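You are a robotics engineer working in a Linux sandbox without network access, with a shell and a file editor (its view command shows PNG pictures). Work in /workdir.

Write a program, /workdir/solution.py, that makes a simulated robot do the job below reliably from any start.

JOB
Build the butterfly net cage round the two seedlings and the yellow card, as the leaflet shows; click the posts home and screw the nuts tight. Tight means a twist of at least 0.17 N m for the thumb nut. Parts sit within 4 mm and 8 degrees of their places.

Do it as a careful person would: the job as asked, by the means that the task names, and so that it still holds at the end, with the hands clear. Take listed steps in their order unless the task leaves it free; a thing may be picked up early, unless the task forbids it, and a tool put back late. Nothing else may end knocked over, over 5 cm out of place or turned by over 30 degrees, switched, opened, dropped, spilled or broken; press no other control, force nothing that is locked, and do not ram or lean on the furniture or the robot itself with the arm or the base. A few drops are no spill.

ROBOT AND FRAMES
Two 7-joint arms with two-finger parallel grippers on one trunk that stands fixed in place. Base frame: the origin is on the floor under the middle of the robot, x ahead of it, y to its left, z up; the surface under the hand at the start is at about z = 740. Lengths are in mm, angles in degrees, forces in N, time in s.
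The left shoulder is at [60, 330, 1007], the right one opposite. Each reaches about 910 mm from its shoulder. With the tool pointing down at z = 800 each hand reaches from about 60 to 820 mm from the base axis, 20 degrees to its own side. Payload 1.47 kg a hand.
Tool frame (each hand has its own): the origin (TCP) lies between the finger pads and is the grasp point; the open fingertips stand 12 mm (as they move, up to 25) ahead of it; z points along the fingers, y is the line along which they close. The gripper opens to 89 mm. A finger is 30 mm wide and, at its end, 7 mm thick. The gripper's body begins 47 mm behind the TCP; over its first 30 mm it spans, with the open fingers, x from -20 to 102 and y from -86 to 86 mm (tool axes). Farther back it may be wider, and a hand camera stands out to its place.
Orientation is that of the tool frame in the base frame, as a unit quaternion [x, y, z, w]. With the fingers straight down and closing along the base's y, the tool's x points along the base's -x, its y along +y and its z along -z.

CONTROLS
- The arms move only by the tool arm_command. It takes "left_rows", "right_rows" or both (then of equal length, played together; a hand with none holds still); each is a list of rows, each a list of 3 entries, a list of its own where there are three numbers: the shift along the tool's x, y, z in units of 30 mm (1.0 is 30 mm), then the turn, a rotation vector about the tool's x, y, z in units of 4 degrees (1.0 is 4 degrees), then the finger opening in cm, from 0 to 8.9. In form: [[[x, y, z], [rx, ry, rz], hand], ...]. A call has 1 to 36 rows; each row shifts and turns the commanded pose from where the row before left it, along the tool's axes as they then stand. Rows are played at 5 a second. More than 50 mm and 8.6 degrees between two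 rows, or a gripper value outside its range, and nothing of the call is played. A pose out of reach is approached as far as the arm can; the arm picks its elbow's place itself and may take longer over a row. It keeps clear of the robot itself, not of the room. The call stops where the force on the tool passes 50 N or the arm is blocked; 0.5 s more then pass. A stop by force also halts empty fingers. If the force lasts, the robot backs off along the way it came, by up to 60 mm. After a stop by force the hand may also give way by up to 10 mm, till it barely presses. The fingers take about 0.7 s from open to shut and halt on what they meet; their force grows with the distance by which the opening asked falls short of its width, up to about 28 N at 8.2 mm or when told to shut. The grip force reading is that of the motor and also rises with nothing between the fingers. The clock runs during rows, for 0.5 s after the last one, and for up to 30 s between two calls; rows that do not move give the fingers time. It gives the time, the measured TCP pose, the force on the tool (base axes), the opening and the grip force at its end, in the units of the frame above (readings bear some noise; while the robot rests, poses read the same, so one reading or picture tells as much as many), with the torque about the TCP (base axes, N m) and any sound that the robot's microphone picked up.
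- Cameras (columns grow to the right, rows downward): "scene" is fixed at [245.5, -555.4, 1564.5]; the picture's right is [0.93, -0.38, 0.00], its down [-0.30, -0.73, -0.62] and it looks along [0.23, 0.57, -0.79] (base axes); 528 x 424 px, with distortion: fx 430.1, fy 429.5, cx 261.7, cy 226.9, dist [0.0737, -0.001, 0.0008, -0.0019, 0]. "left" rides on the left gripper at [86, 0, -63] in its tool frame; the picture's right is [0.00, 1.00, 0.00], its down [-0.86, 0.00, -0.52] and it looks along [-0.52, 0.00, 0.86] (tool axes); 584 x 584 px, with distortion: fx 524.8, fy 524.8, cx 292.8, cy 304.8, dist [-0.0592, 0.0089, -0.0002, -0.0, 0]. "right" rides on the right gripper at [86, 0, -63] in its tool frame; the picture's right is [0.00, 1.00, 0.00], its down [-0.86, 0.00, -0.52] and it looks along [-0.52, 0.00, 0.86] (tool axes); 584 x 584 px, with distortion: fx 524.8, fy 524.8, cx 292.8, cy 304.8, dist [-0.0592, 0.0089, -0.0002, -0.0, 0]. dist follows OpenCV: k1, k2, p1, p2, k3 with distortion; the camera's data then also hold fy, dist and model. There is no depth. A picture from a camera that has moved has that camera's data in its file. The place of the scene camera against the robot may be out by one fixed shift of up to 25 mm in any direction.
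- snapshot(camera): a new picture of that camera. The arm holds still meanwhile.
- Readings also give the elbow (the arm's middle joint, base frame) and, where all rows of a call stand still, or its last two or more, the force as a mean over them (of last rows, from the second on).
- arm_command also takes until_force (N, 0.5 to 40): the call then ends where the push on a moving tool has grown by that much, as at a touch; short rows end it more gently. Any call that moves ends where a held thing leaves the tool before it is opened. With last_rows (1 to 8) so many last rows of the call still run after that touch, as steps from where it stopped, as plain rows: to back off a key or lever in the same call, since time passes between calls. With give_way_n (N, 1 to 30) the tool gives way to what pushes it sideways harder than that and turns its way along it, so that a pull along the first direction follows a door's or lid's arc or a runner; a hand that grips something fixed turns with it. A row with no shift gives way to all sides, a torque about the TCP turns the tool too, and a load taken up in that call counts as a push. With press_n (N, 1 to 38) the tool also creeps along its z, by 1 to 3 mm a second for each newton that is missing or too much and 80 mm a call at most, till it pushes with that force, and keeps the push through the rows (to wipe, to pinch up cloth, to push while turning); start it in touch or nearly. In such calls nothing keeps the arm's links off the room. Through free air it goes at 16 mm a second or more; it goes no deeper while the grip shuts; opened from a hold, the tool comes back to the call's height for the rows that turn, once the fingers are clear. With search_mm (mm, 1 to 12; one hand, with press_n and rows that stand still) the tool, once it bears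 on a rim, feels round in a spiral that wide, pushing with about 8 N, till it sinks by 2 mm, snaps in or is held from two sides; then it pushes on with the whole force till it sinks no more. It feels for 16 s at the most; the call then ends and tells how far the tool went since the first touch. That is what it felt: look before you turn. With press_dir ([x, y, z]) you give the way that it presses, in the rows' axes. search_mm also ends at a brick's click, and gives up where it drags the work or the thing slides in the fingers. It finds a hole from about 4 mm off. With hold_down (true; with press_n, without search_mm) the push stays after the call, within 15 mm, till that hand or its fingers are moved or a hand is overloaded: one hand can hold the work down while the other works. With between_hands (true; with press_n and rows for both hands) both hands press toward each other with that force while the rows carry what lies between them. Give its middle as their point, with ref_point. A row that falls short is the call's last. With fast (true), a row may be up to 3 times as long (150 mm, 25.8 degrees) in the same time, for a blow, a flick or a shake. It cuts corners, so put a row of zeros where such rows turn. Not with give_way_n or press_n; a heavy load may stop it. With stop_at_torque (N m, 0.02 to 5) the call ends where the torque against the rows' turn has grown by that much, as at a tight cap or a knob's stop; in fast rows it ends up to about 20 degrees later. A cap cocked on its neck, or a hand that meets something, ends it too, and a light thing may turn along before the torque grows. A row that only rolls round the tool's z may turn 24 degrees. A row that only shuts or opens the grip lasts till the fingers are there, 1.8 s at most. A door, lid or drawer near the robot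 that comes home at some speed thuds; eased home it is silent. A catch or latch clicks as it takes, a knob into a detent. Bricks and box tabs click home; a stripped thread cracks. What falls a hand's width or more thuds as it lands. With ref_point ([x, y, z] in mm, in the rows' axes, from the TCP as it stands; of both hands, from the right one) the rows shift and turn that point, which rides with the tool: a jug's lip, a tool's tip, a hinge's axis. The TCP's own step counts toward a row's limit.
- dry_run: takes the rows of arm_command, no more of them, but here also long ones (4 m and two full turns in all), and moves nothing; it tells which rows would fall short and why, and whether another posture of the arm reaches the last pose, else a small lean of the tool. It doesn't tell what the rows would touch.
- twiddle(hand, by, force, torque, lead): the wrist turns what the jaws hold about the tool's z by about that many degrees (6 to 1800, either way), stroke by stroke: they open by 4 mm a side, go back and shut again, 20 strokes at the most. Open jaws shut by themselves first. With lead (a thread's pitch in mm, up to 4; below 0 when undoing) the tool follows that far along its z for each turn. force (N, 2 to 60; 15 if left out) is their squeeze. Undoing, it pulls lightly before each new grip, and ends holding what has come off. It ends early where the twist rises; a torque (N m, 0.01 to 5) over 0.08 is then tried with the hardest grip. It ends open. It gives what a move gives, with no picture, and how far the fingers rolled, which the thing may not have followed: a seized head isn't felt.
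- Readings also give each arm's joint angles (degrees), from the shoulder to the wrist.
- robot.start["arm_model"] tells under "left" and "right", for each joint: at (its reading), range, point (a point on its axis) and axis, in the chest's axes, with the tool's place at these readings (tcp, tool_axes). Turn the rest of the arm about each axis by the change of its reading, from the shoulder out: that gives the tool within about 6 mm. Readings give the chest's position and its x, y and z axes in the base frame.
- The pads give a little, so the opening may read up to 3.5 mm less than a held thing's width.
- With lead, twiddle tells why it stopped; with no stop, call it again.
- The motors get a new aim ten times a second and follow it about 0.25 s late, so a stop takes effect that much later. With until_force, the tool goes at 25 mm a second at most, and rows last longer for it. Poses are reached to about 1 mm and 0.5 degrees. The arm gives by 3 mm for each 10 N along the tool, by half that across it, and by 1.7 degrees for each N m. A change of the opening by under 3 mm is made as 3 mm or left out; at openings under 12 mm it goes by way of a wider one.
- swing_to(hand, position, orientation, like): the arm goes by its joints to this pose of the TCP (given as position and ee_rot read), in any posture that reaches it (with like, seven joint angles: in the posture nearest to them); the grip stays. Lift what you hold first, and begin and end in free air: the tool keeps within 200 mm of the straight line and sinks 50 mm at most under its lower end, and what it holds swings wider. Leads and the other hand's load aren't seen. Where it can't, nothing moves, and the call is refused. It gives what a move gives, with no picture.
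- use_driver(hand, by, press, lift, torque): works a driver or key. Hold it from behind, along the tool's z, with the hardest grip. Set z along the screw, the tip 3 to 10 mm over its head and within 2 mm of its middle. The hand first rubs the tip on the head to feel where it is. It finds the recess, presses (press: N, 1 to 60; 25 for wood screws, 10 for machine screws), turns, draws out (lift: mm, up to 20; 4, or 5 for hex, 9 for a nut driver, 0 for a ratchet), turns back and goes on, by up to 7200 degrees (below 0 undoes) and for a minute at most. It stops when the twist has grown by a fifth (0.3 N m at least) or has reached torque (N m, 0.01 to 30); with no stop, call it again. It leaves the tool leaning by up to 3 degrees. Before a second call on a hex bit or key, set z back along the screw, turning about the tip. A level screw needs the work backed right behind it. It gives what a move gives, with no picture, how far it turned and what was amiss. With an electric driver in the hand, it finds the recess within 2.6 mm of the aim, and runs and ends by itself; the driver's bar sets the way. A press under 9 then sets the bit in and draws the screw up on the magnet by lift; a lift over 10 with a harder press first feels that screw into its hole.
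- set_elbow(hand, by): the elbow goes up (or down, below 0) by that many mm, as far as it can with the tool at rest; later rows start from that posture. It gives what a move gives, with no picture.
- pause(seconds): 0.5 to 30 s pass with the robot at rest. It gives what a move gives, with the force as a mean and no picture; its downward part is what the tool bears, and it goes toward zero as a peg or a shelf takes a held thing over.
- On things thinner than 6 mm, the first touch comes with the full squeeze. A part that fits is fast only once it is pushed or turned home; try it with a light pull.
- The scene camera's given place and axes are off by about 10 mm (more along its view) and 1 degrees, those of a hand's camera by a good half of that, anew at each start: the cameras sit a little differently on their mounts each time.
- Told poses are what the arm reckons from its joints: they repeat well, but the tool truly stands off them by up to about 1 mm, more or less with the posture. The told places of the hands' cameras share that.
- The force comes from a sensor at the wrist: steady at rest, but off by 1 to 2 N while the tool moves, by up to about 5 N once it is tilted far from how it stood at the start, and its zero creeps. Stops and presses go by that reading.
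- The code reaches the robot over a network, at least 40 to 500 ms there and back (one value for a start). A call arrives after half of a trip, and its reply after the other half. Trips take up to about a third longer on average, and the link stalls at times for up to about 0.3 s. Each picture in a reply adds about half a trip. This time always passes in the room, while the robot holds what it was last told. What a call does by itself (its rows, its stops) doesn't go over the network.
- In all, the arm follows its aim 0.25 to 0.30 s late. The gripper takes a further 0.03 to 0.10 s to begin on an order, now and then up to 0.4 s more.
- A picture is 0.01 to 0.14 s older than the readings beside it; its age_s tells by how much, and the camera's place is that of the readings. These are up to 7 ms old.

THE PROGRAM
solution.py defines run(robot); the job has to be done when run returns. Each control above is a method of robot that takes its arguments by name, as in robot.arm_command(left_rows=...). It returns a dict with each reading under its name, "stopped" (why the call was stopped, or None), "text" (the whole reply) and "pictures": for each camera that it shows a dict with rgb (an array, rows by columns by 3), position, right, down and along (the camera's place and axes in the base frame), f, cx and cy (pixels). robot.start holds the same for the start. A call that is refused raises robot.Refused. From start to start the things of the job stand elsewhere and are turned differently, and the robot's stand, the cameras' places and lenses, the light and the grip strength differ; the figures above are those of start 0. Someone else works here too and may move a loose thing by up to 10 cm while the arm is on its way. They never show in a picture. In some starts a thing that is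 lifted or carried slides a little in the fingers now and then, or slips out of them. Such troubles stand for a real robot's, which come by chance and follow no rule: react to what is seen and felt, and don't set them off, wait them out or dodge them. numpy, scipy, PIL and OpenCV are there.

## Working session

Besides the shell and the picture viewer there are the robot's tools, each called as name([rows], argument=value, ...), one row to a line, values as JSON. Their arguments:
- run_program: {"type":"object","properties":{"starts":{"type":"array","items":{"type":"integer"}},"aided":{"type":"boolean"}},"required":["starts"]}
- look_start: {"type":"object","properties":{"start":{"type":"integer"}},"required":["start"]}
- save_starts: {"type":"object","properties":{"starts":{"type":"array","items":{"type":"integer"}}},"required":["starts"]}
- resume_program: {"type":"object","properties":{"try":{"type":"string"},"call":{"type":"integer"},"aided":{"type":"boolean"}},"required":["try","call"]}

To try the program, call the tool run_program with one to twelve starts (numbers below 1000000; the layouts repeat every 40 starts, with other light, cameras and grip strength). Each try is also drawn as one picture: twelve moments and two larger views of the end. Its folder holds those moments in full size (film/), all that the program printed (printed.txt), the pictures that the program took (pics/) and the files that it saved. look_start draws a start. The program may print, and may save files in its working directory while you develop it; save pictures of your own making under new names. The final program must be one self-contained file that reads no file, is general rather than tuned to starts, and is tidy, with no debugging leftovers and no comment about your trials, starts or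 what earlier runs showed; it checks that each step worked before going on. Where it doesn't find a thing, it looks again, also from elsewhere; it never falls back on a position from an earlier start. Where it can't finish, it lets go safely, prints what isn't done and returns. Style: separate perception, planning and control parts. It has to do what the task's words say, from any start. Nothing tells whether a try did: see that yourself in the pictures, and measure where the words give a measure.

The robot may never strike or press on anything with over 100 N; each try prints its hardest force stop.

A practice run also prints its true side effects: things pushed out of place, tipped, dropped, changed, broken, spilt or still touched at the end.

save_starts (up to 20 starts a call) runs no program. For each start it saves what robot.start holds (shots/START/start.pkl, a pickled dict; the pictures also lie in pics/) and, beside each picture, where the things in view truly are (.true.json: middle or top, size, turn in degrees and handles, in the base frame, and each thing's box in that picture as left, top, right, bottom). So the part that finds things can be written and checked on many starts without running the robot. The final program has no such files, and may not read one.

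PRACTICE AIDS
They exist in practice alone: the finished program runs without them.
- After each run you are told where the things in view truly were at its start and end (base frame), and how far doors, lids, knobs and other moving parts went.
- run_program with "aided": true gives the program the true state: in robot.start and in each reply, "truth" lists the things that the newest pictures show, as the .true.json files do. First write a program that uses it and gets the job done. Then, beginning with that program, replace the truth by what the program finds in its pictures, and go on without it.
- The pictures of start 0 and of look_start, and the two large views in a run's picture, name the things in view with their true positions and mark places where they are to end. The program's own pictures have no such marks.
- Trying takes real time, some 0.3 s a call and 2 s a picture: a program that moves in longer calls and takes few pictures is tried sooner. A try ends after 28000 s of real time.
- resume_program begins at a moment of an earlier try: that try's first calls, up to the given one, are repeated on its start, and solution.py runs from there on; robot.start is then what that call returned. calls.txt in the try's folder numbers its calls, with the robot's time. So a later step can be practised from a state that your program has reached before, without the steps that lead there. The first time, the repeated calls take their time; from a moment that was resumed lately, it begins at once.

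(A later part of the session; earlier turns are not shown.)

```bash
cd /workdir; cat src/g_job.py
```

```text
# ======================================================================================
# The job
# ======================================================================================

TABLE_HEIGHT = 740.0
RESTS = {"left": shift(330, 480, 1150) @ attitude(200), "right": shift(330, -430, 1150) @ attitude(160)}
SWEEP = [(540, 30), (540, 250), (540, -200), (400, 30), (680, 30)]        # where to look for the base
SURVEY = {"right": [(-45, -150), (40, -330), (-120, -330)],               # where to look round it
          "left": [(-45, 130), (40, 330), (-100, 250), (-100, 450)]}
ALL_ROUND = ((-60, 0), (0, -31), (0, -60), (60, 0))                       # turns and leans of views of one place
FINDING_ORDER = (ROOF, LONG_PANEL, SHORT_PANEL, CARD, POST, SEEDLING, NUT)
NEEDED = {kind: len(seats) for kind, seats in LEAFLET}
POKES = ((0, 0), (2.5, 0), (-2.5, 0), (0, 1.5), (0, -1.5), (5, 0), (-5, 0), (8, 0), (-8, 0))  # along and across a panel
POKE_FORCE = 2.5
ATTEMPTS = 6
ATTEMPTS = 4  # dev


class Moved(Mishap):
    """A part is not where the plan took it to be."""


class Bench:
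    """Both arms and the scene: getting about and looking."""

    def __init__(self, robot):
        self.link = Link(robot)
        self.arms = {side: Arm(self.link, side) for side in ("right", "left")}
        self.scene = None

    def heights(self):
        if self.scene is None or self.scene.board is None:
            return Heights(blank_map(TABLE_HEIGHT + 60))
        return Heights.of(self.scene)

    def way_over(self, arm, goal, heights):
        outline = np.vstack([hand_shape(round(arm.opening)).skin, arm.load])
        return route(arm.side, arm.pose, goal, outline, heights, arm.slack)

    def travel(self, arm, goal):
        """Take a hand to above a pose, clear of everything."""
        lifted, *way = self.way_over(arm, goal, self.heights())
        if distance(arm.pose, lifted) > 1:
            arm.follow([lifted], rest=0)
        arm.follow(way, rest=0)

    def rest(self, arm):
        if distance(arm.pose, RESTS[arm.side]) > 20:
            self.travel(arm, RESTS[arm.side])
        if abs(arm.reading("joint angles")[2]) > 30:
            arm.swing_to(RESTS[arm.side])
            note("swung", arm.side, arm.reading("joint angles"))  # dev

    def unwind(self, arm, goal):
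        """Bring a hand high up before a goal, by way of its resting place, with its shoulder unwound."""
        note("UNWIND", arm.side, arm.reading("joint angles").round(), len(arm.load))  # dev
        self.rest(arm)
        outward = (place_of(goal) - SHOULDERS[arm.side])[:2]
        place = SHOULDERS[arm.side][:2] + unit(outward) * min(np.linalg.norm(outward), 500)
        arm.swing_to(shift(*place, 1100) @ attitude(easy_yaw(arm.side, place_of(goal))))
        note("unwound", arm.reading("joint angles").round())  # dev

    def make_room(self, arm):
        for other in self.arms.values():
            if other is not arm:
                self.rest(other)

    def go_over(self, arm, goal):
        """Travel with the other hand out of the way, unwinding the shoulder where it would get stuck."""
        self.make_room(arm)
        if WINDS_UP not in arm.dry_run(self.way_over(arm, goal, self.heights()) + [goal]):
            try:
                self.travel(arm, goal)
            except Mishap:
                if not arm.is_wound_up():
                    raise
            if not arm.is_wound_up():
                return
        self.unwind(arm, goal)
        self.travel(arm, goal)

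    def go_to(self, arm, goal):
        self.go_over(arm, goal)
        arm.follow([goal])

    def look_at(self, arm, target, away, like=None, opening=OPEN):
        """A view of a point, or None if that hand cannot get one. Empty fingers move out of the picture."""
        heights = self.heights()
        for tool in itertools.islice(viewpoints(arm.side, arm.eye, target, away, heights, like), 6):
            self.make_room(arm)
            if arm.reaches(self.way_over(arm, tool, heights) + [tool]):
                self.go_to(arm, tool)
                if arm.order != opening and not len(arm.load):
                    arm.set_fingers(opening)
                return arm.look()
        return None

    def nearest_arms(self, point):
        return sorted(self.arms.values(), key=lambda arm: np.linalg.norm(point - SHOULDERS[arm.side]))

    def any_look_at(self, target, away, first=None, like=None):
        for arm in [first] * bool(first) + self.nearest_arms(target):
            view = self.look_at(arm, target, away, like)
            if view:
                return view
        raise Mishap("no hand can look there")

    def learn_eye(self, arm):
        """Find the base with a hand's camera, and by it the camera's true place; returns the views."""
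        inward = 1 if arm.side == "right" else -1
        targets = [np.array([x, y - 100 * inward, TABLE_HEIGHT]) for x, y in SWEEP]
        for number, target in enumerate(([place_of(self.scene.base)] if self.scene else []) + targets):
            overview = self.look_at(arm, target, 540)
            base = overview and find_base(overview, TABLE_HEIGHT)
            if base is None:
                continue
            middle, views = place_of(base), []
            for away, by, lean, opening in ((430, 0, -31, OPEN), (280, 0, -31, 45), (280, 35, -15, 0)):
                yaw = easy_yaw(arm.side, middle) + inward * (by + wrapped(20 * number, 100))
                views.append(self.look_at(arm, middle, away, attitude(yaw, lean), opening))
            base = calibrate([views[1], views[0], views[2]], TABLE_HEIGHT) if all(views) else None
            note("calibrated", arm.side, LAST.get("shares"), base is not None and place_of(base), place_of(inverse(arm.eye.told_mount) @ arm.eye.mount))  # dev
            if base is not None:
                self.scene = Scene(base)
                return [overview, *views]
        raise Mishap(f"the {arm.side} camera does not find the base")

    def survey(self):
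        """Find the base, the board and the parts."""
        for arm in self.arms.values():
            arm.swing_to(RESTS[arm.side])
            note("swung", arm.reading("joint angles"))  # dev
        views = []
        for arm in self.arms.values():
            views += self.learn_eye(arm)
            for x, y in SURVEY[arm.side]:
                views.append(self.look_at(arm, place_of(self.scene.base) + [x, y, -BASE_HEIGHT], 480))
        views = [view for view in views if view]
        self.scene.board = find_board(views, self.scene.base)
        self.add_parts(views)

    def missing(self, kind):
        return (NEEDED[kind] - sum(part.kind is kind for part in self.scene.loose)
                - sum(entry[0] is kind for entry in self.scene.built))

    def add_parts(self, views):
        for kind in FINDING_ORDER:
            for part in find_parts(kind, views, self.scene, self.missing(kind)) if self.missing(kind) else []:
                self.add_part(part)

    def add_part(self, part):
        note("found", part.kind.name, part.middle, round(tilt_of(part.pose)))  # dev
        holder = part.kind.holder
        self.scene.loose.append(part)
        if holder and sum(shape is holder for shape, _ in self.scene.holders) < NEEDED[part.kind]:
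            self.scene.holders.append((holder, part.pose))

    def search(self, kind, near, count=None, within=1000):
        """Look for missing parts on and round the board, beginning near a point; returns those found."""
        count, board, found, looked_at = count or self.missing(kind), self.scene.board, [], []
        low, high = board.min(0), board.max(0)
        targets = [np.array([x, y, low[2]]) for x in (low[0] + 20, high[0] - 90)
                   for y in np.linspace(low[1] - 40, high[1] + 40, 6)]
        targets.sort(key=lambda target: np.linalg.norm(target - near))
        for target in [np.array([*near[:2], self.scene.ground(near)])] + targets:
            if (len(found) < count and np.linalg.norm((target - near)[:2]) < within
                    and all(np.linalg.norm(target - other) > 100 for other in looked_at)):
                looked_at.append(target)
                found += self.look_round(kind, target, count - len(found))
        return found

    def look_round(self, kind, place, count):
        """Look at a place from several sides, and add the parts of a kind that show there."""
        target, arm = np.array([*place[:2], self.scene.ground(place) + 20]), self.nearest_arms(place)[0]
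        views = [self.look_at(arm, target, 400, attitude(easy_yaw(arm.side, target) + by, lean)) for by, lean in ALL_ROUND]
        views = [view for view in views if view]
        for view in views: keep(view, "round", self.scene, kind, shift(*target), None)  # dev
        fallen = kind.whole_shape and len(views) > 1 and find_fallen(kind, views, self.scene, target)
        note("looked round", target, len(views), LAST.pop("fallen", None))  # dev
        parts = [fallen] if fallen else find_parts(kind, views, self.scene, count, True)
        for part in parts:
            self.add_part(part)
        return parts

    def examine(self, part, arm, like):
        """Look at a part from close by and correct its pose."""
        away = 260 if part.kind in (*PANELS, ROOF) or not is_upright(part) and part.kind is POST else 180
        top = apply(part.pose, [0, 0, HANDLING[part.kind].height])
        if tilt_of(part.pose) < 1:
            view = self.any_look_at(top, away, arm, like)
            pose, fit = best_pose(part, [view], self.scene, [part.pose], 4)
            note("examined", part.kind.name, fit, place_of(pose) - place_of(part.pose), turn_of(pose @ inverse(part.pose)))  # dev
            if fit.share > 0.7:
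                part.pose = pose
                return
        views = [self.any_look_at(part.middle, away + 30, arm, attitude(easy_yaw(arm.side, top) + by, -5))
                 for by in (-55, 55)]
        if part.kind.whole_shape and tilt_of(part.pose) >= 1:
            pose, fit = fit_fallen(part.kind, views, self.scene, part.pose, part)
        else:
            spot = shift(*part.middle[:2], self.scene.ground(part.middle)) @ turn(z=heading(part.pose[:3, 0]))
            others = [spot @ turn(z=by) @ pose for look in part.kind.looks for pose in look.poses
                      for by in (range(-12, 13, 3) if look.period else [0])]
            pose, fit = best_pose(part, views, self.scene, [part.pose, *others])
        note("examined twice", part.kind.name, fit, place_of(pose) - place_of(part.pose), tilt_of(pose))  # dev
        if fit.share < 0.6:
            self.scene.loose.remove(part)
            self.search(part.kind, part.middle)
            raise Moved(f"a {part.kind.name} is not where it was")
        part.pose = pose

    def locate_cage(self, view, others=()):
        """Correct the cage's pose from a view; returns whether the view showed it well enough."""
        results = [fit_cage(view, self.scene, self.scene.base, others)]
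        if results[0][1].share < 0.75 or results[0][1].weakest < 0.5:
            results.append(search_cage(view, self.scene, 12, others))
        base, fit = max(results, key=lambda result: result[1].score)
        note("cage", fit, place_of(base) - place_of(self.scene.base), turn_of(base @ inverse(self.scene.base))[2])  # dev
        least = 0.58 if distance(base, self.scene.base) < 4 else 0.72
        if fit.share < least or fit.weakest < least - 0.25 or fit.matched < 25:
            return False
        self.scene.base = base
        return True

    def find_cage(self, arm):
        """Look at the cage from high up, where it shows even if it was moved."""
        view = self.any_look_at(self.scene.cage_top().mean(0) + 30 * UP, 400, arm)
        if not self.locate_cage(view):
            base, fit = search_cage(view, self.scene, 110)
            note("cage far", fit, place_of(base) - place_of(self.scene.base))  # dev
            if fit.share > 0.5:
                self.scene.base = base

    def look_at_cage(self, arm, seat, away=260, like=None):
        """A view of a seat, with the cage's pose corrected by it."""
        for _ in range(2):
            view = self.any_look_at(place_of(self.scene.base @ seat), away, arm, like)
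            if self.locate_cage(view):
                return view
            self.find_cage(arm)
            away, like = away + 80, None
        raise Mishap("the cage is not to be seen")


class Builder:
    """Taking parts to their seats."""

    def __init__(self, bench):
        self.bench, self.scene = bench, bench.scene
        self.move = self.held = None        # the move under way, and its part's pose in the tool's frame
        self.failed = []                    # moves that did not work in this step
        self.unseen = []                    # parts that were put in, but are not to be seen in their seats

    @property
    def arm(self):
        return self.bench.arms[self.move.side]

    def can_do(self, move, heights):
        """Whether the robot says that the arm can fetch a part and bring it to its target."""
        arm, goal = self.bench.arms[move.side], self.scene.base @ move.target @ move.grasp
        self.bench.make_room(arm)
        outline = np.vstack([hand_shape(30).skin, apply(inverse(move.grasp), move.part.kind.shape.skin)])
        there = self.bench.way_over(arm, move.pick, heights)
        onward = route(move.side, move.pick, goal, outline, heights, move.how.depth)
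        return arm.reaches([*there, move.pick], [*onward, shift(z=move.drop) @ goal])

    def choose(self, found):
        """The first of some moves that the arm can do; those like one that failed come last."""
        heights, turned_down, put_off = self.bench.heights(), [], []
        for move in found:
            if any(map(move.starts_like, self.failed)):
                put_off.append(move)
            elif len(turned_down) < 25 and not any(map(move.is_like, turned_down)):
                if self.can_do(move, heights):
                    return move
                turned_down.append(move)
        return next((move for move in put_off[:10] if self.can_do(move, heights)), None)

    def holds(self):
        how = self.move.how
        return max(0.4 * how.width, how.width - (3 if how.squeeze else 6)) < self.arm.opening < how.width + 4

    def check_hold(self):
        if not self.holds():
            raise Mishap(f"the {self.move.part.kind.name} is not in the fingers")

    def hold(self, held):
        """Note the held part's pose in the tool's frame, or None for an empty hand."""
        self.held, arm, skin = held, self.arm, self.move.part.kind.shape.skin
        arm.load, arm.slack = (np.zeros((0, 3)), 0) if held is None else (apply(held, skin), self.move.how.depth)

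    def reach_down(self, arm, goal, careful):
        """Take open fingers down to a pose, the last mm of the way by feel."""
        if is_askew(goal):
            above = goal @ shift(z=-careful)
            self.bench.go_over(arm, above)
< truncated lines 299-340 >
...     """Bring the held part over its target and see how it sits in the fingers; returns the view."""
        arm, kind = self.arm, self.move.part.kind
        aside = -unit(self.goal()[:2, 0]) * self.move.how.aside
        self.bench.go_over(arm, shift(*aside, entry + 15) @ self.goal())
        arm.play([], rest=2)
        self.check_hold()
        view = arm.look()
        held, fit = fit_held(kind, view, self.held, arm.slack)
        note("held", fit, place_of(self.move.grasp @ held), turn_of(self.move.grasp @ held), arm.opening)  # dev
        keep(view, "hover", self.scene, kind, self.held, self.move.target)  # dev
        if fit.share > 0.5:
            self.hold(held)
        return view

    def aim(self, entry):
        """Hover over a seat, and make sure of where the cage stands."""
        kind, view = self.move.part.kind, self.hover(entry)
        if kind is not ROOF and not self.bench.locate_cage(view, [(kind.shape, view.tool @ self.held)]):
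            self.bench.find_cage(self.arm)
            view = self.hover(entry)
            self.bench.locate_cage(view, [(kind.shape, view.tool @ self.held)])

    def come_down_to(self, height, force):
        """Bring the held part down from where it hovers to a height over its target, unless it bears before."""
        arm, start = self.arm, shift(z=height) @ self.goal()
        above = [shift(z=z) @ start for z in np.arange(self.height_left() - height, 0, -4)]
        arm.follow([next((pose for pose in above if in_reach(arm.side, pose)), start)])
        if not arm.feel_to(start, force, 5.0) or distance(arm.pose, start) < 3:
            arm.settle(start)

    def sink(self, step):
        """Go on straight down until the held part bears, or is low enough to be let go."""
        lowest = shift(z=(self.move.drop or -3) - self.height_left()) @ self.arm.pose
        self.arm.feel_to(lowest, self.move.how.push, step)
        note("lowered", self.height_left(), self.arm.reading("force"), place_of(self.arm.pose) - place_of(self.goal()))  # dev

    def plug_in(self, entry):
        """Lower the held part, and feel round for the way in if it lands on a rim."""
        how, drop = self.move.how, self.move.drop
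        self.come_down_to(entry + 3, how.push)
        self.arm.feel_to(shift(z=drop or -3) @ self.goal(), how.push, 2.0)
        note("lowered", self.height_left(), self.arm.reading("force"), place_of(self.arm.pose) - place_of(self.goal()))  # dev
        if self.height_left() > drop + how.inside:
            self.arm.press(8, rows=2, search_mm=4)
            note("searched", self.height_left(), place_of(self.arm.pose) - place_of(self.goal()))  # dev
            if self.height_left() > drop + how.inside / 2 and self.move.part.kind is not NUT:
                self.sink(3.0)

    def slide_in(self, entry):
        """Try a panel at and beside its place until it passes the rim. A firm push on one end would swing it."""
        arm, clear = self.arm, entry + STUD + 4
        self.come_down_to(clear, POKE_FORCE)
        for offset in POKES:
            aim = self.scene.base @ self.move.target @ shift(*offset) @ inverse(self.held)
            if self.height_left() < clear - 2:
                arm.follow([shift(z=clear - self.height_left()) @ arm.pose])
            arm.settle(shift(z=clear) @ aim)
            arm.feel_to(shift(z=entry - 12) @ aim, POKE_FORCE, 3.0)
            note("poked", self.height_left(), offset)  # dev
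            if self.height_left() < entry - 2:
                break
        else:
            return
        for _ in range(3):
            self.sink(4.0)
            if self.height_left() < self.move.drop + self.move.how.inside / 2:
                return
            arm.press(3, rows=5, give_way_n=1)
            note("pressed", self.height_left(), arm.reading("force"))  # dev

    def insert(self, entry, approach):
        """Set the held part into its target."""
        kind, drop, inside = self.move.part.kind, self.move.drop, self.move.how.inside
        for _ in range(3):
            approach(entry)
            if kind in PANELS:
                self.slide_in(entry)
            else:
                self.plug_in(entry)
            if 3 < self.height_left() < inside and not drop:
                self.arm.press(6, give_way_n=1.5)
                note("pressed", self.height_left(), self.arm.reading("force"))  # dev
            self.check_hold()
            if self.height_left() < drop + inside:
                return
        raise Mishap(f"the {kind.name} does not go in")

    def let_go(self):
        self.arm.set_fingers(self.move.opening)
        self.hold(None)

    def click_home(self, snaps):
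        """Push a post that is held in its socket until it clicks. Its stud bears on the palm."""
        arm, link = self.arm, self.bench.link
        if link.snaps == snaps:
            arm.feel_to(shift(z=-36) @ arm.pose, 34 - max(arm.reading("force")[2], 0), 1.5)
            note("pushed", self.height_left(), arm.reading("force"), link.snaps - snaps)  # dev
        if link.snaps == snaps:
            arm.press(38, 15, give_way_n=1.5)
            note("pressed", self.height_left(), arm.reading("force"), link.snaps - snaps)  # dev
        if link.snaps == snaps:
            arm.feel_to(shift(z=-4) @ arm.pose, 8, 0.5)
            note("pushed", self.height_left(), arm.reading("force"), link.snaps - snaps)  # dev
        if abs(arm.reading("force")[2]) > 8:
            arm.unload()
        if link.snaps == snaps and not arm.is_anchored():
            raise Mishap("a post does not click home")

    def set_down(self):
        """Stand the held part on the board, or in its holder."""
        kind = self.move.part.kind
        self.insert(kind.holder.box.top[0, 2] + 1 if kind.holder else 6, self.hover)
        self.let_go()
        self.scene.loose.append(Part(kind, self.scene.base @ self.move.target))

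    def drag(self, parts, is_good):
        """Slide one of some parts to where is_good holds; returns whether one could be."""
        for part in parts:
            for side, tool, offset in drags(self.scene, part, is_good):
                arm = self.bench.arms[side]
                self.bench.make_room(arm)
                if arm.reaches(self.bench.way_over(arm, tool, self.bench.heights()), [tool, shift(*offset) @ tool]):
                    note("drag", side, offset, yaw_and_swing(tool))  # dev
                    arm.set_fingers(0)
                    self.bench.go_to(arm, shift(z=12) @ tool)
                    self.scene.loose.remove(part)
                    if arm.feel_to(shift(z=-12) @ tool, 3, 2.0):
                        arm.wipe(offset, 4)
                    note("dragged", place_of(arm.pose) - place_of(tool), arm.reading("force"))  # dev
                    self.bench.search(part.kind, part.middle + offset)
                    return True
        return False

    def relocate(self, parts, is_good):
        """Get one of some parts to a place for which is_good holds, or nearer to that."""
        if self.drag(parts, is_good):
            return
        for look_again, part in itertools.product((False, True), parts):
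            if look_again:
                self.bench.examine(part, self.bench.nearest_arms(part.middle)[0], None)
            move = self.choose(interim_moves(self.scene, part, is_good))
            if move:
                self.take(move)
                self.set_down()
                return
        if not self.drag(parts, can_be_picked):
            raise Mishap(f"no {parts[0].kind.name} can be got at")

    def put_back(self):
        """Put the held part back where it was, or look for it if it fell."""
        part = self.move.part
        if self.holds():
            self.move = replace(self.move, target=inverse(self.scene.base) @ self.move.pick @ inverse(self.move.grasp), drop=0.0)
            try:
                return self.set_down()
            except Mishap as mishap:
                print(f"Putting it back failed: {mishap}.")
                note("PUT BACK FAILED", mishap)  # dev
        where = place_of(self.arm.pose @ self.held)
        if self.holds():
            self.arm.feel_to(shift(z=self.scene.ground(where) - where[2]) @ self.arm.pose, 4, 5.0)
        self.let_go()
        self.bench.search(part.kind, where)

    def recover(self):
        """After a mishap, get both hands empty and clear of the work."""
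        try:
            if self.held is not None:
                self.put_back()
            for arm in self.bench.arms.values():
                if arm.opening > arm.order + 1.5:
                    arm.set_fingers(min(arm.opening + 15, OPEN))
                self.bench.rest(arm)
        except Mishap as mishap:
            print(f"Getting clear failed: {mishap}.")
            note("RECOVER FAILED", mishap)  # dev

    def attempt(self, step, *arguments):
        """Try a step until it is done; it returns False when it only came nearer to that."""
        self.failed, effort = [], 0.0
        while effort < ATTEMPTS:
            try:
                if step(*arguments):
                    return
                effort += 0.4
            except Moved as mishap:
                print(f"Planning again: {mishap}.")
                note("MOVED", mishap)  # dev
                effort += 0.4
            except Mishap as mishap:
                print(f"Trying again: {mishap}.")
                note("MISHAP", mishap)  # dev
                effort += 1
                self.failed += [self.move] * bool(self.move)
                self.recover()
        raise Mishap("a step does not succeed")

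    def loose(self, kind):
        if not any(part.kind is kind for part in self.scene.loose):
            self.bench.search(kind, place_of(self.scene.base))
        parts = [part for part in self.scene.loose if part.kind is kind]
        if not parts:
            raise Mishap(f"a {kind.name} is not to be found")
        return parts

    def fill_seat(self, kind, seat):
        """Put a part into a seat; returns False if one had to be stood elsewhere first."""
        def plan(parts):
            return self.choose(moves_to_seat(self.scene, parts, seat))

        parts = self.loose(kind)
        for part in parts:
            if kind is not POST and is_at(part, self.scene.base @ seat):
                self.scene.loose.remove(part)
                self.scene.built.append((kind, seat))
                return True
        move = plan([part for part in parts if not is_upright(part)]) or plan(filter(is_upright, parts))
        if not move:
            self.relocate(parts, lambda scene, part: moves_to_seat(scene, [part], seat))
            return False
        if kind is ROOF:
            self.bench.look_at_cage(self.bench.arms[move.side], seat, 330, self.scene.base @ move.target @ move.grasp)
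        self.take(move)
        snaps = self.bench.link.snaps
        self.insert(HANDLING[kind].entry, self.aim)
        if kind is POST:
            self.click_home(snaps)
        self.let_go()
        self.scene.built.append((kind, seat))
        return True

    def check_seat(self, kind, seat):
        """Look whether a part sits in its seat. If it is seen elsewhere, the seat counts as empty."""
        top = seat @ shift(z=HANDLING[kind].height)
        for like in (self.arm.pose @ turn(y=-15), None):
            view = self.bench.look_at_cage(self.arm, top, 330 if kind is ROOF else 240, like)
            off, fit = fit_seated(kind, seat, view, self.scene)
            note("seated", kind.name, fit, place_of(off), turn_of(off))  # dev
            keep(view, "seated", self.scene, kind, None, seat)  # dev
            if fit.share > (0.3 if kind is SEEDLING else 0.55) and np.linalg.norm(place_of(off)[:2]) < 3.5:
                return
        if self.bench.search(kind, place_of(self.scene.base @ seat), 1, 330):
            self.vacate(seat)
            raise Mishap(f"the {kind.name} has not stayed in its seat")
        self.unseen.append(kind)

    def vacate(self, seat):
        self.scene.built = [entry for entry in self.scene.built if entry[1] is not seat]

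    def tighten(self, seat):
        """Screw a nut down until it is tight."""
        for side, grasp, angle in stroke_plans(self.scene, seat)[:300:10]:
            arm, start = self.bench.arms[side], self.scene.base @ seat @ grasp
            arc = [turned_about(place_of(self.scene.base @ seat), (0, 0, -by), start) for by in range(0, angle + 1, 18)]
            self.bench.make_room(arm)
            if arm.reaches(self.bench.way_over(arm, start, self.bench.heights()), arc):
                break
        else:
            raise Mishap("no hand can turn a nut")
        self.bench.look_at_cage(arm, seat @ shift(z=NUT_HEIGHT), 200, start)
        axis, start = place_of(self.scene.base @ seat), self.scene.base @ seat @ grasp
        note("tighten", side, angle, yaw_and_swing(start))  # dev
        arm.set_fingers(HANDLING[NUT].wide)
        self.reach_down(arm, start, 25)
        screwing = Screwing(arm, axis, start, angle)
        tight = screwing.run()
        note("tight", tight, screwing.twist())  # dev
        if not tight:
            raise Mishap("a nut does not get tight")

    def complete_seat(self, kind, seat):
        if not any(entry[1] is seat for entry in self.scene.built) and not self.fill_seat(kind, seat):
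            return False
        self.check_seat(kind, seat)
        if kind is NUT:
            self.tighten(seat)
        return True

    def lay_out_nuts(self):
        """Stand a nut elsewhere if the finished cage would be in the way of taking it."""
        self.bench.search(NUT, place_of(self.scene.base))
        later = finished(self.scene)
        awkward = [part for part in later.loose if not is_upright(part) or not can_be_picked(later, part)]
        if awkward:
            self.relocate(awkward, lambda scene, part: can_be_picked(finished(scene), part))
        return not awkward

    def build(self):
        for kind, seats in LEAFLET:
            if kind is POST:
                with suppress(Mishap):      # a nut that cannot be got at now gets more tries in its turn
                    self.attempt(self.lay_out_nuts)
            for seat in sorted(seats, key=lambda seat: -(self.scene.base @ seat)[0, 3]):
                self.unseen = []
                self.attempt(self.complete_seat, kind, seat)
                if not self.unseen:
                    yield kind


def run(robot):
    bench, left_to_do = Bench(robot), dict(NEEDED)
    start_dev(bench)  # dev
    try:
        bench.survey()
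        for kind in Builder(bench).build():
            left_to_do[kind] -= 1
    except Mishap as mishap:
        print(f"Giving up: {mishap}.")
    for arm in bench.arms.values():
        try:
            bench.rest(arm)
        except Mishap as mishap:
            print(f"Not at rest: {mishap}.")
    undone = [f"{count} x {kind.name}" for kind, count in left_to_do.items() if count]
    print(f"Not done: {', '.join(undone)}." if undone else "The cage is built.")
```

```bash
cd /workdir; sed -n 290,345p src/g_job.py; cat src/f_control.py
```

```text
        """Note the held part's pose in the tool's frame, or None for an empty hand."""
        self.held, arm, skin = held, self.arm, self.move.part.kind.shape.skin
        arm.load, arm.slack = (np.zeros((0, 3)), 0) if held is None else (apply(held, skin), self.move.how.depth)

    def reach_down(self, arm, goal, careful):
        """Take open fingers down to a pose, the last mm of the way by feel."""
        if is_askew(goal):
            above = goal @ shift(z=-careful)
            self.bench.go_over(arm, above)
        else:
            self.bench.go_over(arm, goal)
            above = shift(z=min(arm.pose[2, 3] - goal[2, 3], careful)) @ goal
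        arm.follow([above])
        arm.settle(above, 0.8)
        if arm.feel_to(goal, 5, 5.0) and distance(arm.pose, goal) > 2:
            raise Mishap("the hand met something on its way to a part")

    def confirm(self, move):
        """Look at a move's part from close by; returns the move as it is then to be made."""
        part, before = move.part, move.part.pose
        note("take", part.kind.name, move.side, round(move.cost, 1), place_of(move.pick), yaw_and_swing(move.pick), *([] if is_upright(part) else [(move.how.height, move.how.depth, move.how.scoop, move.how.width, tilt_of(move.target))]))  # dev
        self.bench.examine(part, self.bench.arms[move.side], move.pick)
        if angle_between(before[:3, 2], part.pose[:3, 2]) < 12:
            hows = [how for how in handlings(part) if (how.seats, how.across) == (move.how.seats, move.how.across)]
            found = moves(self.scene, part, move.target, max(move.how.drop, move.drop + 1), hows)
            move = self.choose([other for other in found if other.side == move.side and other.cost < move.cost + 1.5])
            if move:
                return move
        raise Moved(f"a {part.kind.name} has to be taken in another way")

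    def take(self, move):
        self.move = move = self.confirm(move)
        arm, part, how = self.arm, move.part, move.how
        arm.set_fingers(move.opening)
        self.reach_down(arm, move.pick, how.depth + 25)
        arm.settle(move.pick, 0.6)
        arm.set_fingers(how.squeeze)
        note("gripped", arm.opening, arm.reading("force"), place_of(arm.pose) - place_of(move.pick), arm.reading("joint angles").round())  # dev
        self.check_hold()
        self.hold(inverse(move.grasp))
        self.scene.loose.remove(part)

    def goal(self):
        """The tool's pose at which the held part is at its target."""
        return self.scene.base @ self.move.target @ inverse(self.held)

    def height_left(self):
        return self.arm.pose[2, 3] - self.goal()[2, 3]

    def hover(self, entry):
        """Bring the held part over its target and see how it sits in the fingers; returns the view."""
        arm, kind = self.arm, self.move.part.kind
        aside = -unit(self.goal()[:2, 0]) * self.move.how.aside
        self.bench.go_over(arm, shift(*aside, entry + 15) @ self.goal())
        arm.play([], rest=2)
        self.check_hold()


# ======================================================================================
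# Control
# ======================================================================================

MOST_ROWS, ROW_SHIFT, ROW_TURN, ROW_ROLL = 36, 45.0, 8.0, 22.0
OPEN = 89.0
POSTURE = [0, 0, 0, 100, 0, 100, 0]         # joint angles with the elbow up, and shoulder and wrist unwound
WINDS_UP = "joint 1 at its end"


class Mishap(Exception):
    """A step did not go as planned."""


class Link:
    """The robot and its newest readings."""

    def __init__(self, robot):
        self.robot, self.readings = robot, dict(robot.start)
        self.snaps = 0                      # how often a part was heard to click home

    def call(self, control, **arguments):
        try:
            reply = getattr(self.robot, control)(**arguments)
        except self.robot.Refused as refusal:
            raise Mishap(f"the robot refused {control}: {refusal}") from refusal
        self.readings.update(reply)
        self.snaps += "snap" in str(reply.get("heard"))
        trace_call(control, arguments, reply)  # dev
        return reply


def line(start, goal, step=ROW_SHIFT):
    """Poses on the straight line to a goal, a row apart."""
    rotation = turn_of(inverse(start) @ goal)
    count = int(max(distance(start, goal) / step, np.linalg.norm(rotation) / ROW_TURN)) + 1
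    return [shift(*((place_of(goal) - place_of(start)) * k / count)) @ start @ turn(*(rotation * k / count))
            for k in range(1, count + 1)]


class Arm:
    def __init__(self, link, side):
        self.link, self.side = link, side
        self.order = OPEN                   # the opening that is asked of the fingers
        self.load = np.zeros((0, 3))        # points on what it holds, in the tool's frame
        self.slack = 0.0                    # how far that could slide down in the fingers
        self.eye = Eye(link.readings["pictures"][side], self.pose)

    def reading(self, name):
        return np.array(self.link.readings[f"{self.side}_{name}"], float)

    @property
    def pose(self):
        pose = shift(*self.reading("position"))
        pose[:3, :3] = Rotation.from_quat(self.reading("ee_rot")).as_matrix()
        return pose

    @property
    def opening(self):
        return float(self.reading("grip_width"))

    def look(self):
        picture = self.link.call("snapshot", camera=self.side)["pictures"][self.side]
        return View(picture, self.eye, place_of(self.pose), self.opening)

    def rows(self, steps):
        return [[(place_of(step) / 30).tolist(), (turn_of(step) / 4).tolist(), self.order / 10] for step in steps]

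    def steps_to(self, poses):
        return [inverse(before) @ after for before, after in zip([self.pose, *poses], poses)]

    def play(self, steps, rest=0, **options):
        """Play steps in the tool's frame and some rows of rest; returns why they were stopped, or None."""
        rows = self.rows([*steps, *[shift()] * rest])
        for first in range(0, len(rows), MOST_ROWS):
            reply = self.link.call("arm_command", **{f"{self.side}_rows": rows[first:first + MOST_ROWS]}, **options)
            if reply["stopped"]:
                return reply["stopped"]
        return None

    def follow(self, poses, rest=1):
        """Go through free air along poses."""
        dense = [pose for before, after in zip([self.pose, *poses], poses) for pose in line(before, after)]
        stopped = self.play(self.steps_to(dense), rest)
        if not stopped and 10 < distance(self.pose, poses[-1]) < 30:
            stopped = self.play(self.steps_to(line(self.pose, poses[-1])), 1)
        if stopped or distance(self.pose, poses[-1]) > 10:
            note("short", self.side, self.reading("joint angles"), self.reading("elbow"), place_of(poses[-1]), distance(self.pose, poses[-1]))  # dev
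            raise Mishap(f"the {self.side} arm did not get there: {stopped or 'out of reach'}")

    def dry_run(self, *ways):
        """What the robot says of some lists of poses, followed one after the other."""
        count = MOST_ROWS // len(ways) - 2
        picked = [pose for way in ways for pose in [*way[:-2][::len(way) // count + 1], *way[-2:]]]
        return self.link.call("dry_run", **{f"{self.side}_rows": self.rows(self.steps_to(picked))})["text"]

    def reaches(self, *ways):
        """Whether the arm can follow some ways, if need be after its shoulder was unwound."""
        verdict = self.dry_run(*ways)
        return "every row is in reach" in verdict or WINDS_UP in verdict

    def settle(self, goal, within=0.45):
        """Work off what the arm misses of a pose close by."""
        for _ in range(5):
            if distance(self.pose, goal) < within and np.linalg.norm(turn_of(inverse(self.pose) @ goal)) < 0.3:
                return
            self.follow([goal])

    def feel_to(self, goal, force, step=4.0):
        """Go straight to a pose, slowly; returns whether something stopped the tool on its way."""
        return bool(self.play(self.steps_to(line(self.pose, goal, step)), rest=1, until_force=force))

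    def is_wound_up(self):
        """Whether the shoulder has gone the long way round. With a load, only near its end does that count."""
        swivel, lean = self.reading("joint angles")[:2]
        return lean < 0 and abs(swivel) > (150 if len(self.load) else 75)

    def swing_to(self, goal):
        """Go to a pose by the joints, into the unwound posture."""
        self.link.call("swing_to", hand=self.side, position=place_of(goal).tolist(),
                       orientation=Rotation.from_matrix(goal[:3, :3]).as_quat().tolist(), like=POSTURE)

    def twist(self, point):
        """The torque on the tool about the vertical through a point, in N m."""
        lever = (place_of(self.pose) - point) / 1000
        return float((self.reading("moment") + np.cross(lever, self.reading("force")))[2])

    def set_fingers(self, opening):
        self.order = opening
        self.play([], rest=2)

    def press(self, force, rows=10, **options):
        """Push straight down with a force, and give way to what pushes from the side."""
        self.play([], rows, press_n=force, press_dir=(-self.pose[2, :3]).tolist(), **options)

    def wipe(self, offset, force):
        """Go sideways while pushing down with a force."""
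        self.play(self.steps_to(line(self.pose, shift(*offset) @ self.pose, 5.0)), press_n=force,
                  press_dir=(-self.pose[2, :3]).tolist())

    def unload(self):
        self.press(1, give_way_n=1)

    def is_anchored(self):
        """Whether what the hand holds withstands a light pull."""
        self.play([], rest=3)
        before = self.reading("force")[2]
        self.play(self.steps_to([shift(z=1.5) @ self.pose]), rest=3)
        return before - self.reading("force")[2] > 1.5


class Screwing:
    """Strokes of a hand that turn a thumb nut about its upright stud.

    The pads creep under load, so the twist is read right after each step. Three readings count.
    """

    PITCH, STEP = 1.0, 6.0
    BEARING, TIGHT, LEAST = 0.06, 0.22, 0.185   # twists in N m: the nut bears; the aim; the least that will do

    def __init__(self, arm, axis, start, angle):
        self.arm, self.axis, self.start, self.angle = arm, axis, start, angle
        self.bears, self.twists = False, []

    def steps(self, by, most):
        """Equal steps that turn the tool clockwise about the stud and follow its thread."""
        count = max(1, int(np.ceil(abs(by) / most)))
        moved = shift(z=-self.PITCH * by / count / 360) @ turned_about(self.axis, (0, 0, -by / count), self.start)
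        return [inverse(self.start) @ moved] * count

    def turned(self):
        return wrapped(-turn_of(self.arm.pose @ inverse(self.start))[2] - 90) + 90

    def twist(self):
        return sorted([0, 0, 0, *self.twists])[-3]

    def has_ended(self):
        """Whether the nut is tight, or has borne for so long that the fingers or the cage must be slipping."""
        return self.twist() >= self.TIGHT or np.sum(np.maximum.accumulate([0, *self.twists]) > 2 * self.BEARING) > 11

    def advance(self, at_rest):
        """Turn on briskly until the nut bears, and from then on by small steps."""
        if self.bears:
            self.arm.play(self.steps(self.STEP, self.STEP / 2))
            self.twists.append(self.arm.twist(self.axis) - at_rest)
            if len(self.twists) > 2 and max(self.twists[-5:]) < self.BEARING / 2:
                self.bears, self.twists = False, []
        else:
            self.bears = bool(self.arm.play(self.steps(self.angle - self.turned(), ROW_TURN), stop_at_torque=self.BEARING))

    def stroke(self):
        """Grip, turn, let go and turn back."""
        arm, push = self.arm, inverse(self.start) @ shift(z=-0.7) @ self.start
        arm.settle(self.start, 1.3)
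        at_rest = arm.twist(self.axis)
        arm.order = 0
        arm.play([shift(), push])
        if not 19 < arm.opening < 28:
            raise Mishap("there is no nut between the fingers")
        for _ in range(40):
            self.advance(at_rest)
            if self.has_ended() or self.turned() > self.angle - self.STEP:
                break
        note("stroke", self.turned(), arm.reading("force"), arm.opening, np.round(np.array(self.twists) * 100))  # dev
        arm.set_fingers(HANDLING[NUT].wide)
        if not self.has_ended():
            arm.play(self.steps(-self.turned(), ROW_ROLL) + [inverse(push)], rest=1, fast=True)

    def run(self):
        """Returns whether the nut is tight."""
        for _ in range(int(6.5 * 360 / self.angle) + 1):
            if not self.has_ended():
                self.stroke()
        return self.twist() >= self.LEAST
```

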